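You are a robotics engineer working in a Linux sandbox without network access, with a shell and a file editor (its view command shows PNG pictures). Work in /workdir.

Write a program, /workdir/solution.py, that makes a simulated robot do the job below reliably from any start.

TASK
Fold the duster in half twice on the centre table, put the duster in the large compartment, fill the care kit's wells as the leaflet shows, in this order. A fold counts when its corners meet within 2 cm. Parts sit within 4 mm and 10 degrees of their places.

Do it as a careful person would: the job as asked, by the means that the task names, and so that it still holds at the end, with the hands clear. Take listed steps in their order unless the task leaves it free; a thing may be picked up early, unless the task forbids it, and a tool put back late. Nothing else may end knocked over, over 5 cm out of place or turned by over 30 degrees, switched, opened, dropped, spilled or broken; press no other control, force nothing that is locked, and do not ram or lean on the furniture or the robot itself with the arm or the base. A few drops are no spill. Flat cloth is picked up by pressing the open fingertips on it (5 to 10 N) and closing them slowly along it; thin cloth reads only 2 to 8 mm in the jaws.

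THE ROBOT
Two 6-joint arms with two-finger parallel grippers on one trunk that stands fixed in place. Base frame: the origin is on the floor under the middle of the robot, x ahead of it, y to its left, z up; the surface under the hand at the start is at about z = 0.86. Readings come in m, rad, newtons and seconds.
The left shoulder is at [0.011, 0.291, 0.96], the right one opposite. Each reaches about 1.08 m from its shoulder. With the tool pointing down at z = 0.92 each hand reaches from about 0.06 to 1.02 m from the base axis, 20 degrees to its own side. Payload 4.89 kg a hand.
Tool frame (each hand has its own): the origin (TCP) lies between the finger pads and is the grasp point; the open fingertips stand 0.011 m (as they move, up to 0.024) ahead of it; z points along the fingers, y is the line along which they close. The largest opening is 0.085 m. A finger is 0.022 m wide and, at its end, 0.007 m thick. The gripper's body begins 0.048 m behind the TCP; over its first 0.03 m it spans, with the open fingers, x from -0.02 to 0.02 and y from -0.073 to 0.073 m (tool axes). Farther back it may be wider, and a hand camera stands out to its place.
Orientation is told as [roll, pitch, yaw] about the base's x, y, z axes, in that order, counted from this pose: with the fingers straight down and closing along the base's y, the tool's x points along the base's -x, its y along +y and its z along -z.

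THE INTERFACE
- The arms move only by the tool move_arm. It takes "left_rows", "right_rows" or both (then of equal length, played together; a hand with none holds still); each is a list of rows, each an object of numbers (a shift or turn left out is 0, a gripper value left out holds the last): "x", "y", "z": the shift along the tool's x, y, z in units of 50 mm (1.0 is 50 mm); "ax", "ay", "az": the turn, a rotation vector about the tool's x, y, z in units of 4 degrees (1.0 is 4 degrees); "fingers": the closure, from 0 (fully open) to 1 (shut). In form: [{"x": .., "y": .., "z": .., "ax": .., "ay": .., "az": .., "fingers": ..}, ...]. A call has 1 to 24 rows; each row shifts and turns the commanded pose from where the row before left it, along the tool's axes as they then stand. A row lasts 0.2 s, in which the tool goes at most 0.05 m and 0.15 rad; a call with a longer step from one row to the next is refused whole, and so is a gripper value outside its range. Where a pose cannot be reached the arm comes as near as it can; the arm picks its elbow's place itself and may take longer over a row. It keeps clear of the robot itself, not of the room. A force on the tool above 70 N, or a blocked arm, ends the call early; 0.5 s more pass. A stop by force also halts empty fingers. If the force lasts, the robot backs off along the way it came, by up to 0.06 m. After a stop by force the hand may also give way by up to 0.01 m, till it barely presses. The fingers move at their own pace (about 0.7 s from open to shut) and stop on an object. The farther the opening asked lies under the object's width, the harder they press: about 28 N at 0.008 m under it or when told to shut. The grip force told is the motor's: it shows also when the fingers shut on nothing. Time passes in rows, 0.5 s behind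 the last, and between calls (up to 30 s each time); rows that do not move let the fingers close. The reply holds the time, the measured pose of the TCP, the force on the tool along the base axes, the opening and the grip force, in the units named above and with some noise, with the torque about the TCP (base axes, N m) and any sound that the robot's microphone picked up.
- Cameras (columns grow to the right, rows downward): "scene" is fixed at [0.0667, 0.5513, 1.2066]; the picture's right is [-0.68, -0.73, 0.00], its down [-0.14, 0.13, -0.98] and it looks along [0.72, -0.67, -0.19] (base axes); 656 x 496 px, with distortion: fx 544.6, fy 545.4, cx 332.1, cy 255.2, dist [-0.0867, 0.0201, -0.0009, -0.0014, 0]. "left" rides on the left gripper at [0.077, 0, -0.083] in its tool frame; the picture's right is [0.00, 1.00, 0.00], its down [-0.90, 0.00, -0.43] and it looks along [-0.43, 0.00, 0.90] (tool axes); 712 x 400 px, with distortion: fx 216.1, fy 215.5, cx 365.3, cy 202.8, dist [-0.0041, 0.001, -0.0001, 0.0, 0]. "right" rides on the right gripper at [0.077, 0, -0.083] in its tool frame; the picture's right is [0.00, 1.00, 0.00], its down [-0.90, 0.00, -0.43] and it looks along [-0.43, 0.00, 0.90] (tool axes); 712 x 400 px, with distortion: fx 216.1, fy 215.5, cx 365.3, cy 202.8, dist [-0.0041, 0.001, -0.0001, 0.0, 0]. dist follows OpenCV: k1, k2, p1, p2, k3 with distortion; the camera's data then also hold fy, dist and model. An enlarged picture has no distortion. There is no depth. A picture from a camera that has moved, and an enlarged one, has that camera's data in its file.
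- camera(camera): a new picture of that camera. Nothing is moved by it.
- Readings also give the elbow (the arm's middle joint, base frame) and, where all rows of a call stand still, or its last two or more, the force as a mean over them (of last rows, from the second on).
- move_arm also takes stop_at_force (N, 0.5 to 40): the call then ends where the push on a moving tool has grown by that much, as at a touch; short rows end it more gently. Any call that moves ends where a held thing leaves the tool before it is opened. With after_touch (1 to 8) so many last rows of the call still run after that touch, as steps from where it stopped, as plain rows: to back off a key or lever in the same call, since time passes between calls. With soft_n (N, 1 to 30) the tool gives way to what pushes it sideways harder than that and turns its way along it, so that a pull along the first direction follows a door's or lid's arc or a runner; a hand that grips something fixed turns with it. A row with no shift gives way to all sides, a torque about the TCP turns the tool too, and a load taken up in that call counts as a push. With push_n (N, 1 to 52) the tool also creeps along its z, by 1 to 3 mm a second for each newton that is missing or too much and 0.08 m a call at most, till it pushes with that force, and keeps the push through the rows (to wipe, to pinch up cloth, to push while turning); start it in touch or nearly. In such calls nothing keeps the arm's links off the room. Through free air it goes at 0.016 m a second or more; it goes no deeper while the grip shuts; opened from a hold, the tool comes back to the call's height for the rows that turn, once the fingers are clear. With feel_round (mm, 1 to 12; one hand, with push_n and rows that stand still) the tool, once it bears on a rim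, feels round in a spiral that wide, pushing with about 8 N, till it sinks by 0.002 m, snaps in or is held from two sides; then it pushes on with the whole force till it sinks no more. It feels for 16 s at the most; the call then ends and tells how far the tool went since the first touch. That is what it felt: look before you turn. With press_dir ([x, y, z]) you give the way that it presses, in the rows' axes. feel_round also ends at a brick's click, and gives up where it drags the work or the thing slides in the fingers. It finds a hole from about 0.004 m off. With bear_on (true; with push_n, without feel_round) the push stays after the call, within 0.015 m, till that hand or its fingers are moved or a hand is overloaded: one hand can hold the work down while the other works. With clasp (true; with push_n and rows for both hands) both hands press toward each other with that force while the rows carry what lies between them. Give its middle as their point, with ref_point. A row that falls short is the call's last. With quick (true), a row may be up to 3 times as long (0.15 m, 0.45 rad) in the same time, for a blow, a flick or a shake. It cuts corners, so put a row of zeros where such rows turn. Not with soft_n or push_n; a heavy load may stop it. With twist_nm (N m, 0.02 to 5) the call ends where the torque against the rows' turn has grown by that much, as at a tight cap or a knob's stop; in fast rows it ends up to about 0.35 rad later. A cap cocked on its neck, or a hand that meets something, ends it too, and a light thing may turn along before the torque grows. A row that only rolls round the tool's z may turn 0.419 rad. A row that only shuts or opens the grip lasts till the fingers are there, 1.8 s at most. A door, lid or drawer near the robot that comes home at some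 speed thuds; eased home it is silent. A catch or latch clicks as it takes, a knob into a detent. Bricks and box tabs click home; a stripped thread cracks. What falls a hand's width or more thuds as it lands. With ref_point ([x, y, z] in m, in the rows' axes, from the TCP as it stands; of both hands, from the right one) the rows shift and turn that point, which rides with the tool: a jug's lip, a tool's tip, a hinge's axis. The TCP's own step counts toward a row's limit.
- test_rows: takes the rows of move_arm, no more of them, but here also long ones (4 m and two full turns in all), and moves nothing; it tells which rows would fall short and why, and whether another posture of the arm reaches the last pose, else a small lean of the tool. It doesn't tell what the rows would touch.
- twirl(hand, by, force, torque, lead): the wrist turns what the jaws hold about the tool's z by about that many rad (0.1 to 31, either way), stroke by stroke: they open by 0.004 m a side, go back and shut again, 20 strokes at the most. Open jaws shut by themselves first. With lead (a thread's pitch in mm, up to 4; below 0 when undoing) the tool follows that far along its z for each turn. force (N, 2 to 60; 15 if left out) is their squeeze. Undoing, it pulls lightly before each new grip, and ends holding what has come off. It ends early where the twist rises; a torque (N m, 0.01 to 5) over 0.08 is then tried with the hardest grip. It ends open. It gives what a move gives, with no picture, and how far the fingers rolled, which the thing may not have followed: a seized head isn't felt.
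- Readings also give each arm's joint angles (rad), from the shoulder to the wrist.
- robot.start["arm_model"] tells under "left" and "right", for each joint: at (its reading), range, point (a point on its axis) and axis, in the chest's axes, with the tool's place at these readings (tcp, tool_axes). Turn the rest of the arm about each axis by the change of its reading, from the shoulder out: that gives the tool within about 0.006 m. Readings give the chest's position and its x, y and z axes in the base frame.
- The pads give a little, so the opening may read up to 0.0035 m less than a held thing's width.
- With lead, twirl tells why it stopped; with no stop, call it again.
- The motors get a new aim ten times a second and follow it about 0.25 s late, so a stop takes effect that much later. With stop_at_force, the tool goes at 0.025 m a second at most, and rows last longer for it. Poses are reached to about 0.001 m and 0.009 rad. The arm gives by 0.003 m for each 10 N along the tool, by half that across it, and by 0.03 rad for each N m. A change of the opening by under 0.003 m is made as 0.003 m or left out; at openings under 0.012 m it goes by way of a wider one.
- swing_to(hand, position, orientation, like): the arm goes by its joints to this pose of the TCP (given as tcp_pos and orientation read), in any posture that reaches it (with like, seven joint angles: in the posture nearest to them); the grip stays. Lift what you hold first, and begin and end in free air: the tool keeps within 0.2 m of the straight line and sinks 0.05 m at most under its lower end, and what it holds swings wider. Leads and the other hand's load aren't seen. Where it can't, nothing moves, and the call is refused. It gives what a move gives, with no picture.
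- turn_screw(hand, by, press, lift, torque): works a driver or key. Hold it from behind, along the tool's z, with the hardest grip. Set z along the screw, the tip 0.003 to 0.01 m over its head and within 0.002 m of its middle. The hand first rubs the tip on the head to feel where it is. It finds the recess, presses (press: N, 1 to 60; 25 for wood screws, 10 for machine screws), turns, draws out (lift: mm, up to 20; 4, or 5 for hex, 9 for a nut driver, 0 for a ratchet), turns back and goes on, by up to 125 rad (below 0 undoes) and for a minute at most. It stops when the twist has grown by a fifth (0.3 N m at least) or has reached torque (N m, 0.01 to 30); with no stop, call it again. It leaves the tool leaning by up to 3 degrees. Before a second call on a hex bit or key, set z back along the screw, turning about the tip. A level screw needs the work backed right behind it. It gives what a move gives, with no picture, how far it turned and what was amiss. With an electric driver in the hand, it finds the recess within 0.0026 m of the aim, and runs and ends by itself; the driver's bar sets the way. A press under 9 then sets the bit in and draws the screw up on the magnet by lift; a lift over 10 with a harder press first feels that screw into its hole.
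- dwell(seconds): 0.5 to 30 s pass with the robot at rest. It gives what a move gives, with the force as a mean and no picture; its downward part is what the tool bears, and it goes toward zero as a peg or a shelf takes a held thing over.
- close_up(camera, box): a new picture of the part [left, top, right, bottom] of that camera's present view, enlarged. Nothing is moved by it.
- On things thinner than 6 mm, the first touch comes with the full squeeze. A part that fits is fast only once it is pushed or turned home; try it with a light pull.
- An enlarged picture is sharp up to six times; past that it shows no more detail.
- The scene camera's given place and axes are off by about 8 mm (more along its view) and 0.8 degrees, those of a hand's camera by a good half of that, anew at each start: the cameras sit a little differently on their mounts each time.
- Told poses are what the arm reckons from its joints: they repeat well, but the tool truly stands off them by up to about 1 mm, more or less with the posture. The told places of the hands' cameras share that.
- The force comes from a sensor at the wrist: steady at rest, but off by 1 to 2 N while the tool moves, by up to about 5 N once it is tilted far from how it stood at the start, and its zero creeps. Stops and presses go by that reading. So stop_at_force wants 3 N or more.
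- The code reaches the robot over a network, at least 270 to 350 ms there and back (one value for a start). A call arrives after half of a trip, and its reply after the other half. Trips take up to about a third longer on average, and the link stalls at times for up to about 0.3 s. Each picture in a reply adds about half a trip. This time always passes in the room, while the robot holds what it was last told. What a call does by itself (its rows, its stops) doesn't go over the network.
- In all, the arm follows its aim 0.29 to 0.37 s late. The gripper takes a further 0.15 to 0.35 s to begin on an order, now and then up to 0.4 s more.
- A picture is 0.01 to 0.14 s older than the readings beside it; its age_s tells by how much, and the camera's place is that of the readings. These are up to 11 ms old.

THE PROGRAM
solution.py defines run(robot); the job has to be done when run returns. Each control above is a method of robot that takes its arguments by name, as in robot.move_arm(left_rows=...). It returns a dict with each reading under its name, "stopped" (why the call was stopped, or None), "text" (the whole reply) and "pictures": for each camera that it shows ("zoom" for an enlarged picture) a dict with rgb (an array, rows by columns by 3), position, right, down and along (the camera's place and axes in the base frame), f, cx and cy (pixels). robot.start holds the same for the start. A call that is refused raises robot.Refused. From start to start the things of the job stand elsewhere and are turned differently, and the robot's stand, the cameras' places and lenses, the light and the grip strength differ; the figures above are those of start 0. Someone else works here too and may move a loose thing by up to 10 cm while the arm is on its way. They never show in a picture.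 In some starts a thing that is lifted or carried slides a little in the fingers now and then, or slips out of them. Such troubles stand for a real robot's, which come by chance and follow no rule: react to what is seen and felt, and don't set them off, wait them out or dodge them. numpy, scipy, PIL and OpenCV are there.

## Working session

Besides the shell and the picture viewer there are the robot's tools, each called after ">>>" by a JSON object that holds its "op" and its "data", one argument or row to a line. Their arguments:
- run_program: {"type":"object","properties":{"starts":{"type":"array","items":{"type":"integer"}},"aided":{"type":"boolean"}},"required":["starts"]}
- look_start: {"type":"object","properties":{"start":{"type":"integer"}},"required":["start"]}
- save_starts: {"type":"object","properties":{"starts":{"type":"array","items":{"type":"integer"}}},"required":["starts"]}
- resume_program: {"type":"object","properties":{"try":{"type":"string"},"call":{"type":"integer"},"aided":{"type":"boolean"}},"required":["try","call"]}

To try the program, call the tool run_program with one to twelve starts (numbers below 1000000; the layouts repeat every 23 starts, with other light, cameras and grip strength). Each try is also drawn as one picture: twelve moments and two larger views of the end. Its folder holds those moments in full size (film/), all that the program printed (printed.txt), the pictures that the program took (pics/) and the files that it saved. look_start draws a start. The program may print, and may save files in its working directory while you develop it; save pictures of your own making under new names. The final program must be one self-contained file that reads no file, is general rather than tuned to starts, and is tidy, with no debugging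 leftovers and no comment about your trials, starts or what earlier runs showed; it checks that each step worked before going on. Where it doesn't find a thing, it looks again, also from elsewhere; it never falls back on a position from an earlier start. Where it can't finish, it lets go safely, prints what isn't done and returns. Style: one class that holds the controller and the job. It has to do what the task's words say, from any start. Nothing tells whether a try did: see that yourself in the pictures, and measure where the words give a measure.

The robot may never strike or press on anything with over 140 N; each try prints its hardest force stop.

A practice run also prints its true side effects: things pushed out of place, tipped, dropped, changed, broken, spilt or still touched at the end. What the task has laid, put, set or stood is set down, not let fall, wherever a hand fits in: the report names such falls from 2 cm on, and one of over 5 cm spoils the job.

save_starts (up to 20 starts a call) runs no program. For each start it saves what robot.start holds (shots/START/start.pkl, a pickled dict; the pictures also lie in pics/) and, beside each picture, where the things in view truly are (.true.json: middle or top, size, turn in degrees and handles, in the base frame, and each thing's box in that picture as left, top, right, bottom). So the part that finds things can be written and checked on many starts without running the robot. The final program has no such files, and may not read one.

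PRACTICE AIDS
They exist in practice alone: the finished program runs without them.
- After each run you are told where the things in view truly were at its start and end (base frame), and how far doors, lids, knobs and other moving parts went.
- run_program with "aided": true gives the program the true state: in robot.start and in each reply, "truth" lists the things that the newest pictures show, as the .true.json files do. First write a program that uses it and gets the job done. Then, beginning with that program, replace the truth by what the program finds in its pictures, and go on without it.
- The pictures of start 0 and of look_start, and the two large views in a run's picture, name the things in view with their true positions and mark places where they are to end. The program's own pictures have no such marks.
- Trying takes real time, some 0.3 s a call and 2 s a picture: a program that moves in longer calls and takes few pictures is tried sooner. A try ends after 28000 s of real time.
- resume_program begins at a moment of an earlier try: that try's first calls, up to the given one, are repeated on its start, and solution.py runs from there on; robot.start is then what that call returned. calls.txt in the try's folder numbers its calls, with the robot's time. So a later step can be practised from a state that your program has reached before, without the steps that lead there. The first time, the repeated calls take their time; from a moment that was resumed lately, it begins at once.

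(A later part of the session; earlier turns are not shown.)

View /workdir/v/a.png

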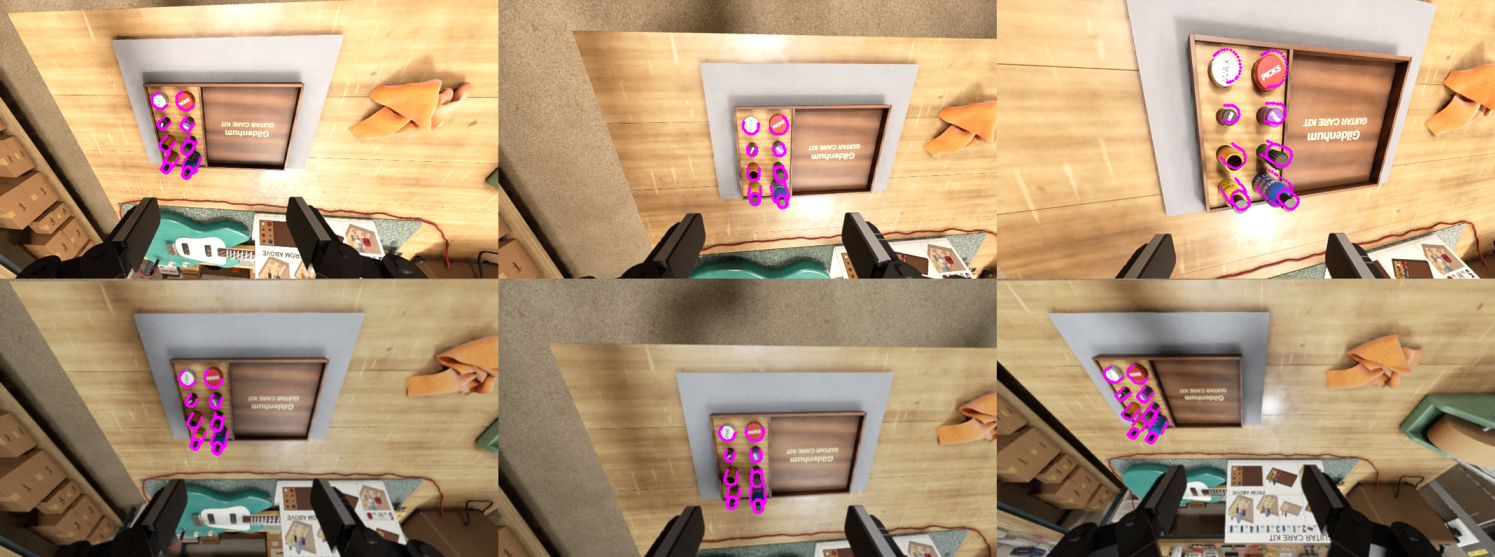

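```bash
cd /workdir; ls; wc -l src/*.py; cat mk.sh; cat src/00_head.py src/10_util.py
```

```text
base.py
ds.py
e1.py
e2.py
e3.py
e4.py
e5.py
e6.py
e7.py
e8.py
ed.py
fake.py
mk.sh
mont.py
pics
pl.py
rp.py
runs
shots
solution.py
src
src_v1
start0
t1.py
t2.py
t3.py
t4.py
t5.py
t6.py
t7.py
tmp
tr.py
v
w1.py
w2.py
w2h.py
w3.py
w4.py
   67 src/00_head.py
  167 src/10_util.py
  258 src/20_motion.py
  433 src/30_camera.py
  328 src/40_parts.py
   38 src/dbg.py
 1291 total
#!/bin/bash
cat "$@" > /workdir/solution.py
"""Fold the duster twice, stow it in the care kit and fill the kit's wells."""
import itertools

import cv2
import numpy as np
from scipy import ndimage
from scipy.optimize import least_squares
from scipy.spatial.transform import Rotation

HANDS = ("right", "left")
UP = np.array([0.0, 0.0, 1.0])
TOOL_DOWN = np.diag([-1.0, 1.0, -1.0])
CORNERS = np.array(list(itertools.product((-1.0, 1.0), repeat=3)))

# Arms and grippers (m).
SIDE = {"right": 1.0, "left": -1.0}
SHOULDER = {"right": np.array([0.06, -0.42, 0.96]), "left": np.array([0.06, 0.42, 0.96])}
UPPER_ARM, FOREARM, WRIST_ASIDE, WRIST_LINK, WRIST_TO_TCP = 0.425, 0.392, 0.134, 0.1, 0.242
STRETCH = 0.803
FULL_OPENING = 0.085
CAMERA_MOUNT = np.array([0.077, 0.0, -0.083])
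CAMERA_AXES = np.array([[0.0, -0.903, -0.43], [1.0, 0.0, 0.0], [0.0, -0.43, 0.903]])
CLEAR_SIGHT = np.array([-0.15, 0.0, 0.989])

# Heights (m), and rectangles (near, far, right, left) measured from the middle of the case.
TABLE, BOARD, CASE_FLOOR, PLATE, RIM = 0.86, 0.87, 0.875, 0.89, 0.896
BOARD_SIZE = np.array([0.296, 0.444])
CASE_AREA = (-0.105, 0.105, -0.165, 0.165)
PLATE_AREA = (-0.1, 0.1, -0.16, -0.048)
COMPARTMENT_AREA = (-0.1, 0.1, -0.042, 0.16)
UNSEEN = np.array([1.0, 0.0, TABLE]), np.eye(3), np.array([0.5, 1.0, 0.11])

# The leaflet's parts in its order: the well's place in the case, the cylinders (radius, from, to, colour)
# that make up the part, and whether a lid's seam marks its top.
PARTS = {
    "fret oil": {"well": (0.072, -0.132), "seam": False,
                 "shape": [(0.013, 0.0, 0.054, "yellow"), (0.0088, 0.064, 0.082, "black")]},
    "polish": {"well": (0.072, -0.076), "seam": False,
               "shape": [(0.017, 0.0, 0.07, "blue"), (0.0088, 0.08, 0.1, "black")]},
    "slide": {"well": (0.024, -0.132), "seam": False, "shape": [(0.012, 0.0, 0.058, "brass")]},
    "brush": {"well": (0.024, -0.076), "seam": False,
              "shape": [(0.0105, 0.0, 0.046, "green"), (0.0113, 0.046, 0.0715, "bristle")]},
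    "lube stick": {"well": (-0.024, -0.132), "seam": True, "shape": [(0.009, 0.0, 0.046, "black")]},
    "pin tube": {"well": (-0.024, -0.076), "seam": True, "shape": [(0.011, 0.0, 0.05, "purple")]},
    "wax pot": {"well": (-0.072, -0.132), "seam": True, "shape": [(0.015, 0.0, 0.036, "white")]},
    "pick tin": {"well": (-0.072, -0.076), "seam": True, "shape": [(0.018, 0.0, 0.034, "red")]},
}
WELL_PLAY = 0.0008
CARRY_STEP = 0.016
SEAM = 0.8
SURE, LIKELY = 0.45, 0.22
TAKING_ROOM, LEAVING_ROOM, SAG = 0.014, 0.007, 0.005

# Ranges of hue (degrees), saturation and brightness, with the grey board as white, and the step in tone
# to be expected at a thing's edge; the most telling colours first.
COLOURS = {
    "blue": ((200, 245), (0.25, 2), (0.1, 9), 0.35),
    "purple": ((255, 305), (0.2, 2), (0.1, 9), 0.35),
    "red": ((-15, 13), (0.35, 2), (0.2, 9), 0.35),
    "green": ((75, 165), (0.15, 2), (0.1, 9), 0.35),
    "yellow": ((40, 66), (0.42, 2), (0.4, 9), 0.3),
    "brass": ((29, 54), (0.52, 2), (-1, 9), 0.35),
    "bristle": ((10, 44), (0.12, 0.55), (-1, 0.78), 0.5),
    "black": ((-99, 999), (-1, 0.42), (-1, 0.7), 0.7),
    "white": ((-99, 999), (-1, 0.22), (0.8, 9), 0.2),
}


class Trouble(Exception):
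    """A step did not work out."""


def vec(*numbers):
    return np.array(numbers, float)


def unit(v):
    return v / np.maximum(np.linalg.norm(v, axis=-1, keepdims=True), 1e-12)


def heading(angle):
    return vec(np.cos(angle), np.sin(angle), 0.0)


def at_height(point, z):
    return vec(point[0], point[1], z)


def turn(rotation_vector):
    return Rotation.from_rotvec(rotation_vector).as_matrix()


def tool_axes(pointing, closing):
    """The tool's axes, as columns, for a pointing and a closing direction."""
    z = unit(pointing)
    y = unit(closing - np.sum(closing * z, -1, keepdims=True) * z)
    return np.stack([np.cross(y, z), y, z], -1)


def tip_ahead(opening):
    """How far the fingertips stand ahead of the TCP."""
    return np.interp(opening, [0.0, 0.021, 0.042, 0.064, 0.085], [0.024, 0.0235, 0.0215, 0.0175, 0.011])


def project(view, points):
    """Pixels at which a view shows points of the base frame."""
    local = (points - view["position"]) @ view["axes"]
    depth = np.maximum(local[..., 2], 1e-3)
    x, y = local[..., 0] / depth, local[..., 1] / depth
    k1, k2, p1, p2, k3 = view["dist"]
    r2 = np.minimum(x * x + y * y, 5.0)
    gain = 1 + r2 * (k1 + r2 * (k2 + r2 * k3))
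    u = x * gain + 2 * p1 * x * y + p2 * (r2 + 2 * x * x)
    v = y * gain + 2 * p2 * x * y + p1 * (r2 + 2 * y * y)
    return np.stack([u, v], -1) * view["focal"] + view["centre"]


def sample(image, pixels):
    """Bilinear values of an image at a two-dimensional array of pixels."""
    pixels = np.clip(pixels, -10, 4000).astype(np.float32)
    return cv2.remap(image, pixels, None, cv2.INTER_LINEAR, borderMode=cv2.BORDER_CONSTANT)


def box_distance(points, box):
    """Signed distance of points from a box (centre, axes, half sizes)."""
    centre, axes, half = box
    beyond = np.abs((points - centre) @ axes) - half
    return np.linalg.norm(np.maximum(beyond, 0), axis=-1) + np.minimum(beyond.max(-1), 0)


def placed(frame, points):
    """Base-frame places of points given in a level frame (x, y, turn)."""
    return at_height(frame, 0) + points @ turn(frame[2] * UP).T


def in_frame(frame, points):
    return (points - at_height(frame, 0)) @ turn(frame[2] * UP)


def box_on(frame, area, bottom, top):
    near, far, right, left = area
    return (placed(frame, vec(near + far, right + left, bottom + top) / 2), turn(frame[2] * UP),
            vec(far - near, left - right, top - bottom) / 2)


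def freedom(axis, rise=1e-5, lean=1e-4):
    """The shifts and turns, as rows of their likely size, by which a resting part may be off its supposed pose."""
    if axis[2] > 0.99:
        return np.diag([0.02, 0.02, rise]), lean * np.eye(3)[:2]
    tipping = unit(np.cross(axis, UP))
    return np.diag([0.02, 0.02, rise]), np.array([lean * tipping, 0.15 * np.cross(axis, tipping)])


def inside(points, area, margin=0.0):
    near, far, right, left = area
    return ((points[..., 0] > near - margin) & (points[..., 0] < far + margin)
            & (points[..., 1] > right - margin) & (points[..., 1] < left + margin))


def widened(area, by, aside=None):
    aside = by if aside is None else aside
    return area[0] - by, area[1] + by, area[2] - aside, area[3] + aside


def grid(area, step, z):
    near, far, right, left = area
    x, y = np.meshgrid(np.arange(near, far, step), np.arange(right, left, step), indexing="ij")
    return np.stack([x, y, np.full_like(x, z)], -1)


def pixels_per_metre(view, point):
    return view["focal"][0] / np.maximum((point - view["position"]) @ view["axes"][:, 2], 0.03)


def likeness(view, colour):
    """How well each pixel fits a colour, from 0 to 1."""
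    if colour not in view["likeness"]:
        fit = 1.0
        for channel, (low, high), softness in zip(cv2.split(view["hsv"]), COLOURS[colour][:3], (8, 0.12, 0.25)):
            fit = fit * np.clip(0.5 + np.minimum(channel - low, high - channel) / softness, 0, 1)
        view["likeness"][colour] = fit.astype(np.float32)
    return view["likeness"][colour]


def outline(view, foot, axis, cylinder, count=8, head=None):
    """For arrays of cylinders: points on the outline, their pixels, outward normals and shares of its length.

    What a head (a second cylinder, further up the axis) covers or joins has no share.
    """
    radius, low, high = cylinder[:3]
    eye = view["position"] - foot
    along = np.sum(eye * axis, -1, keepdims=True)
    near = unit(eye - along * axis + 1e-9)
    grazing = np.arccos(np.minimum(radius / np.maximum(np.sum(eye * near, -1, keepdims=True), 1e-9), 1))
    arc, line = np.linspace(-1, 1, 2 * count, endpoint=False), np.linspace(0, 1, count, endpoint=False)
    angle = np.concatenate([np.where(along > high, np.pi + arc * (np.pi - grazing), -arc * grazing), 0 * line - grazing,
                            np.where(along < low, np.pi - arc * (np.pi - grazing), arc * grazing), 0 * line + grazing], -1)
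    height = np.concatenate([0 * arc + high, high + line * (low - high), 0 * arc + low, low + line * (high - low)])
    points = (foot[:, None] + height[:, None] * axis[:, None] + radius * np.cos(angle)[..., None] * near[:, None]
              + radius * np.sin(angle)[..., None] * np.cross(axis, near)[:, None])
    pixels = project(view, points)
    tangent = np.roll(pixels[:, ::2], -1, 1) - pixels[:, ::2]
    points, pixels = points[:, 1::2], pixels[:, 1::2]
    normal = tangent[..., ::-1] * vec(1, -1)
    normal *= np.sign(np.sum(normal * (pixels - pixels.mean(1, keepdims=True)), (1, 2)))[:, None, None]
    length = np.linalg.norm(normal, axis=-1) * ((grazing > 0) | (angle[:, 1::2] != 0))
    share = length / np.maximum(length.sum(1, keepdims=True), 1e-9)
    if head is not None:
        height = height[1::2]
        share = share * ((height < high) | (along > high + np.sum(eye * near, -1, keepdims=True)))
        for level in np.linspace(head[1], head[2], 3):
            sight = points + ((level - height) / np.maximum(along - height, 1e-3))[..., None] * (view["position"] - points)
            share = share * (np.linalg.norm(sight - (foot + level * axis)[:, None], axis=-1) > head[0] + 0.0005)
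    return points, pixels, unit(normal), share


def nearest_edges(image, pixels, normals, reach, tint=None, depth=0.0):
    """The strongest edge along each normal, near ones preferred: its pixel and its steepness.

    Without a tint the image has to brighten there; with one, edges with that tint a depth inside, and not outside, are preferred.
    """
    steps = np.arange(-np.ceil(reach) - 1, np.ceil(reach) + 1.1, 0.5)
    line = pixels[:, None] + steps[:, None] * normals[:, None]
    slope = 2 * np.gradient(sample(image, line), axis=1)
    appeal = 1 / (1 + (steps / reach) ** 2)
    if tint is not None:
        slope = np.linalg.norm(slope, axis=-1)
        within, without = (sample(tint, line + side * depth * normals[:, None]) for side in (-1, 1))
        appeal = appeal * (0.3 + within) * (1.3 - without)
    peak = (slope[:, 1:-1] >= slope[:, :-2]) & (slope[:, 1:-1] > slope[:, 2:])
    best = 1 + np.argmax(peak * (np.sqrt(np.maximum(slope, 0)) * appeal)[:, 1:-1], 1)
    before, at, after = (slope[np.arange(len(best)), best + k] for k in (-1, 0, 1))
    offset = steps[best] + np.clip(0.25 * (before - after) / np.minimum(before - 2 * at + after, -1e-9), -0.5, 0.5)
    return pixels + offset[:, None] * normals, at * peak.any(1) * (np.abs(offset) <= reach)
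```

```bash
cd /workdir; cat src/20_motion.py
```

```text
class CareKitJob:
    """The controller and the job."""

    def __init__(self, robot):
        self.robot = robot
        self.state = dict(robot.start)
        self.aim = {hand: self.pose(hand) for hand in HANDS}
        self.mount = {hand: np.zeros(6) for hand in HANDS}
        self.fixtures = {"table": [(vec(1.0, 0.0, TABLE - 0.5), np.eye(3), vec(0.6, 2.0, 0.5))]}
        self.white = {hand: None for hand in HANDS}
        self.case = None
        self.bench = None
        self.board = None
        self.lining = 0.0
        self.seated = set()
        self.grip = None
        self.parts = {}
        self.load = {hand: None for hand in HANDS}

    # ---- readings and plain motion ----

    def call(self, control, **arguments):
        reply = getattr(self.robot, control)(**arguments)
        self.state.update(reply)
        return reply

    def pose(self, hand):
        axes = Rotation.from_euler("xyz", self.state[hand + "_orientation"]).as_matrix() @ TOOL_DOWN
        return vec(*self.state[hand + "_tcp_pos"]), axes

    def width(self, hand):
        return self.state[hand + "_grip_width"]

    def play(self, paths, opening=None, **options):
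        """Runs paths of equal length (hand: positions, axes); returns why they stopped, if they did."""
        rows = {}
        for hand, (points, axes) in paths.items():
            before = np.concatenate([[self.aim[hand][1]], axes[:-1]])
            steps = np.diff(points, axis=0, prepend=[self.aim[hand][0]])
            shifts = np.einsum("nij,ni->nj", before, steps) / 0.05
            turns = Rotation.from_matrix(before.transpose(0, 2, 1) @ axes).as_rotvec(degrees=True) / 4
            rows[hand] = [dict(zip(("x", "y", "z", "ax", "ay", "az"), map(float, row)))
                          for row in np.hstack([shifts, turns])]
            if opening is not None:
                for row, value in zip(rows[hand], np.broadcast_to(opening, len(points))):
                    row["fingers"] = float(np.clip(1 - value / FULL_OPENING, 0, 1))
        stop = None
        for first in range(0, len(points), 24):
            reply = self.call("move_arm", **{hand + "_rows": rows[hand][first:first + 24] for hand in rows}, **options)
            stop = reply["stopped"] or ("out of reach" if "out of reach" in reply["text"] else None)
            if stop:
                break
        for hand, (points, axes) in paths.items():
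            measured = self.pose(hand)
            strayed = np.linalg.norm(measured[0] - points[-1]) > 0.0025 or np.abs(measured[1] - axes[-1]).max() > 0.03
            self.aim[hand] = measured if stop or strayed else (points[-1], axes[-1])
        return stop

    def trace(self, ways, step=0.045, swing=0.13):
        """Row poses from the present aims through waypoints (each hand: pose), clear of the wrist's end stops."""
        now = {hand: self.aim[hand] for hand in ways[0]}
        pieces = {hand: [] for hand in now}
        for way in ways:
            ends, count = {}, 1
            for hand, (point, axes) in way.items():
                both = np.array([now[hand][0], point]), np.array([now[hand][1], axes])
                roll = self.skeleton(hand, *both)["roll"]
                ends[hand] = both[0], both[1][:, :, 2], roll
                angle = max(Rotation.from_matrix(both[1][0].T @ axes).magnitude(), abs(roll[1] - roll[0]))
                count = max(count, int(np.ceil(max(np.linalg.norm(point - both[0][0]) / step, angle / swing) - 1e-6)))
            while True:
                share = np.linspace(0, 1, count + 1)[:, None]
                piece = {hand: self.rolled(hand, *(e[0] + share * (e[1] - e[0]) for e in ends[hand])) for hand in way}
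                fastest = max(Rotation.from_matrix(axes[:-1].transpose(0, 2, 1) @ axes[1:]).magnitude().max()
                              for _, axes in piece.values())
                if fastest < 0.147 or count > 200:
                    break
                count += 1
            for hand, (points, axes) in piece.items():
                pieces[hand].append((points[1:], axes[1:]))
            now = way
        return {hand: tuple(np.concatenate(column) for column in zip(*pieces[hand])) for hand in pieces}

    def move(self, ways, step=0.045, opening=None, **options):
        return self.play(self.trace(ways, step), opening, **options)

    def shift(self, hands, by, **options):
        return self.move([{hand: (self.aim[hand][0] + by, self.aim[hand][1]) for hand in hands}], **options)

    def stay(self, hands, rows, opening=None, **options):
        return self.play({hand: tuple(np.repeat([a], rows, 0) for a in self.aim[hand]) for hand in hands},
                         opening, **options)

    # ---- arm model and clearances ----

    @staticmethod
    def skeleton(hand, points, axes):
        """The arm's joints, its stretch and the wrist's roll for arrays of tool poses."""
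        pointing = axes[..., 2]
        wrist = points - WRIST_TO_TCP * pointing
        out = wrist - SHOULDER[hand]
        aside = np.arcsin(WRIST_ASIDE / np.maximum(np.hypot(out[:, 0], out[:, 1]), 0.2))
        azimuth = np.arctan2(out[:, 1], out[:, 0]) - SIDE[hand] * aside
        ahead = np.stack([np.cos(azimuth), np.sin(azimuth), 0 * azimuth], -1)
        across = np.cross(UP, ahead)
        link = unit(np.cross(pointing, across))
        knuckle = wrist - WRIST_LINK * link
        root = knuckle - SIDE[hand] * WRIST_ASIDE * across
        span = root - SHOULDER[hand]
        stretch = np.linalg.norm(span, axis=-1)
        along = (stretch ** 2 + UPPER_ARM ** 2 - FOREARM ** 2) / (2 * stretch)
        rise = np.sqrt(np.maximum(UPPER_ARM ** 2 - along ** 2, 0))
        elbow = SHOULDER[hand] + along[:, None] * unit(span) + rise[:, None] * np.cross(unit(span), across)
        side = np.cross(pointing, link)
        roll = np.arctan2(-np.sum(axes[..., 0] * side, -1), -np.sum(axes[..., 0] * link, -1))
        return {"wrist": wrist, "link": link, "side": side, "knuckle": knuckle, "root": root, "elbow": elbow,
                "stretch": stretch, "roll": roll, "skew": np.abs(np.sum(pointing * across, -1))}

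    def rolled(self, hand, points, pointing, roll):
        """Tool poses from positions, pointing directions and the wrist's roll."""
        pointing = unit(pointing)
        arm = self.skeleton(hand, points, np.stack([pointing] * 3, -1))
        x = -np.cos(roll) * arm["link"] - np.sin(roll) * arm["side"]
        return points, np.stack([x, np.cross(pointing, x), pointing], -1)

    def reachable(self, hand, points, axes, stretch=STRETCH):
        arm = self.skeleton(hand, points, axes)
        return ((arm["stretch"] < stretch) & (arm["stretch"] > 0.2) & (np.abs(arm["roll"]) < 2.95)
                & (arm["skew"] < 0.9) & (arm["link"][:, 2] > -0.9))

    @staticmethod
    def finger_balls(opening):
        """Balls (x, y, z, radius in the tool frame) that outline the two fingers' ends."""
        half, tip = opening / 2, tip_ahead(opening)
        outline = [(0.0, 0.0), (0.007, 0.0), (0.0125, 0.007), (0.0125, 0.022), (0.0125, 0.036), (0.0, 0.012), (0.0, 0.025)]
        return np.array([(x, s * (half + y), tip - back, 0.0)
                         for s in (-1, 1) for y, back in outline for x in (-0.011, 0.0, 0.011)])

    @staticmethod
    def hand_balls(opening):
        """Balls that outline the linkage, the gripper's body and the camera."""
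        half, tip = opening / 2, tip_ahead(opening)
        bend = 0.05 + 0.08 * opening
        links = [(x, s * y, z, 0.011) for s in (-1, 1) for x in (-0.008, 0.008) for y, z in (
            (half + 0.004, tip - 0.046), (half + 0.022, tip - 0.051), ((half + 0.022 + bend) / 2, tip - 0.07),
            (bend + 0.002, tip - 0.09))]
        body = [(0, -0.012, -0.066, 0.02), (0, 0.012, -0.066, 0.02), (0, -0.024, -0.087, 0.02), (0, 0.024, -0.087, 0.02),
                (-0.04, 0, -0.096, 0.021), (0.081, -0.008, -0.099, 0.022), (0.081, 0.008, -0.099, 0.022),
                (0.055, 0, -0.113, 0.012)]
        return np.array(links + body + [(0, 0, z, 0.043) for z in np.arange(-0.118, -0.28, -0.035)])

    def balls(self, hand, points, axes, opening, fingers=True, loaded=True):
        """Centres (pose, ball, 3) and radii of the balls that cover hand, load, wrist and forearm."""
        local = [self.hand_balls(opening)]
        if fingers:
            local.append(self.finger_balls(opening))
            if loaded and self.load[hand] is not None:
                local.append(self.load[hand])
        local = np.vstack(local)
        arm = self.skeleton(hand, points, axes)
        bones = [(arm["wrist"], arm["knuckle"], (-0.2, 0.35, 0.7, 1.0)), (arm["knuckle"], arm["root"], (0.33, 0.66, 1.0, 1.2)),
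                 (arm["root"], arm["elbow"], np.arange(0.12, 1.0, 0.12))]
        joints = np.stack([a + share * (b - a) for a, b, shares in bones for share in shares], 1)
        centres = np.concatenate([points[:, None] + local[:, :3] @ axes.transpose(0, 2, 1), joints], 1)
        return centres, np.concatenate([local[:, 3], np.full(joints.shape[1], 0.046)])

    def distance(self, points, skip=()):
        """Signed distance of points from the known fixtures and parts."""
        nearest = np.full(points.shape[:-1], np.inf)
        for name, (solid, *hollows) in self.fixtures.items():
            if name not in skip:
                gaps = [box_distance(points, solid)] + [-box_distance(points, hollow) for hollow in hollows]
                nearest = np.minimum(nearest, np.max(gaps, 0))
        for name, part in self.parts.items():
            if name not in skip:
                nearest = np.minimum(nearest, self.part_distance(name, part, points))
        return nearest

    def part_distance(self, name, part, points):
        along = (points - part["foot"]) @ part["axis"]
        radial = np.sqrt(np.maximum(np.sum((points - part["foot"]) ** 2, -1) - along ** 2, 0))
        nearest = np.inf
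        for radius, low, high, _ in PARTS[name]["shape"]:
            a, b = radial - radius, np.maximum(low - along, along - high)
            nearest = np.minimum(nearest, np.hypot(np.maximum(a, 0), np.maximum(b, 0)) + np.minimum(np.maximum(a, b), 0))
        return nearest

    def clearance(self, hand, points, axes, opening, skip=(), loaded=True):
        centres, radii = self.balls(hand, points, axes, opening, loaded=loaded)
        return (self.distance(centres, skip) - radii).min(-1)

    def arms_apart(self, right, left, opening=0.04):
        """The gap between the two arms for pairs of poses."""
        (a, ra), (b, rb) = (self.balls(hand, *poses, opening, fingers=False) for hand, poses in zip(HANDS, (right, left)))
        squares = np.sum(a * a, -1)[:, :, None] + np.sum(b * b, -1)[:, None] - 2 * a @ b.transpose(0, 2, 1)
        return (np.sqrt(np.maximum(squares, 0)) - ra[:, None] - rb).min((1, 2))

    def apart_from_other(self, hand, points, axes):
        poses = {other: tuple(a[None] for a in self.aim[other]) for other in HANDS}
        poses[hand] = points, axes
        return self.arms_apart(poses["right"], poses["left"], FULL_OPENING)

    # ---- planned motion ----

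    @staticmethod
    def leanings(axes, most=1.0):
        """The given tool axes leant in all directions, least lean first, and the angles of lean."""
        vectors = np.array([np.zeros(3)] + [angle * heading(direction) for angle in np.arange(0.1, most + 0.01, 0.1)
                                            for direction in np.arange(12) * np.pi / 6])
        return turn(vectors) @ axes, np.linalg.norm(vectors, axis=1)

    def within_reach(self, hand, point, axes):
        """The pose at a point with the least lean from the given axes that the arm reaches."""
        leant, _ = self.leanings(axes)
        good = self.reachable(hand, np.broadcast_to(point, (len(leant), 3)), leant, STRETCH - 0.004)
        return point, leant[np.argmax(good)]

    def travel(self, goals, opening=None, skip=(), margin=0.012, step=0.045):
        """Takes one or both hands to poses on the lowest way that is clear of everything."""
        size = {hand: max(self.width(hand), opening or 0.0) for hand in goals}
        best = None
        for height, back in [(0, 0)] + list(itertools.product((*np.arange(0.93, 1.05, 0.015), 1.08, 1.13, 1.19), (0.0, 0.1))):
            def over(hand, pose):
                home = unit(at_height(SHOULDER[hand] - pose[0], 0))
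                return self.within_reach(hand, at_height(pose[0] + back * home, max(pose[0][2], height)), pose[1])
            ways = [{hand: over(hand, poses[hand]) for hand in goals} for poses in (self.aim, goals)] if height else []
            fine = self.trace(ways + [goals], 0.012, 0.06)
            score = np.inf
            for hand, path in fine.items():
                gaps = self.clearance(hand, *path, size[hand], skip)
                travelled = np.cumsum(np.linalg.norm(np.diff(path[0], axis=0, prepend=path[0][:1]), axis=1))
                wanted = np.minimum(gaps[0] + 0.1 * travelled, gaps[-1] + 0.1 * (travelled[-1] - travelled)) - 0.002
                score = min(score, (gaps - np.minimum(wanted, margin)).min())
                if not self.reachable(hand, *path, STRETCH + 0.01).all():
                    score = min(score, -0.05)
            apart = (self.arms_apart(fine["right"], fine["left"]) if len(goals) == 2
                     else self.apart_from_other(hand, *fine[hand]))
            score = min(score, apart.min() - min(0.01, apart[0], apart[-1]))
            if best is None or score > best[0]:
                best = score, ways
            if score >= 0:
                break
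        if best[0] < 0.004 - margin:
            raise Trouble("no clear way for the arm")
        stop = self.move(best[1] + [goals], step, opening)
        if stop:
            raise Trouble("the arm was stopped: " + stop)

    def rest_pose(self, hand):
        return vec(0.45, -SIDE[hand] * 0.36, 1.17), TOOL_DOWN

    def rest(self, *hands):
        away = {hand: self.rest_pose(hand) for hand in hands
                if np.linalg.norm(self.aim[hand][0] - self.rest_pose(hand)[0]) > 0.02}
        if away:
            self.travel(away)
```

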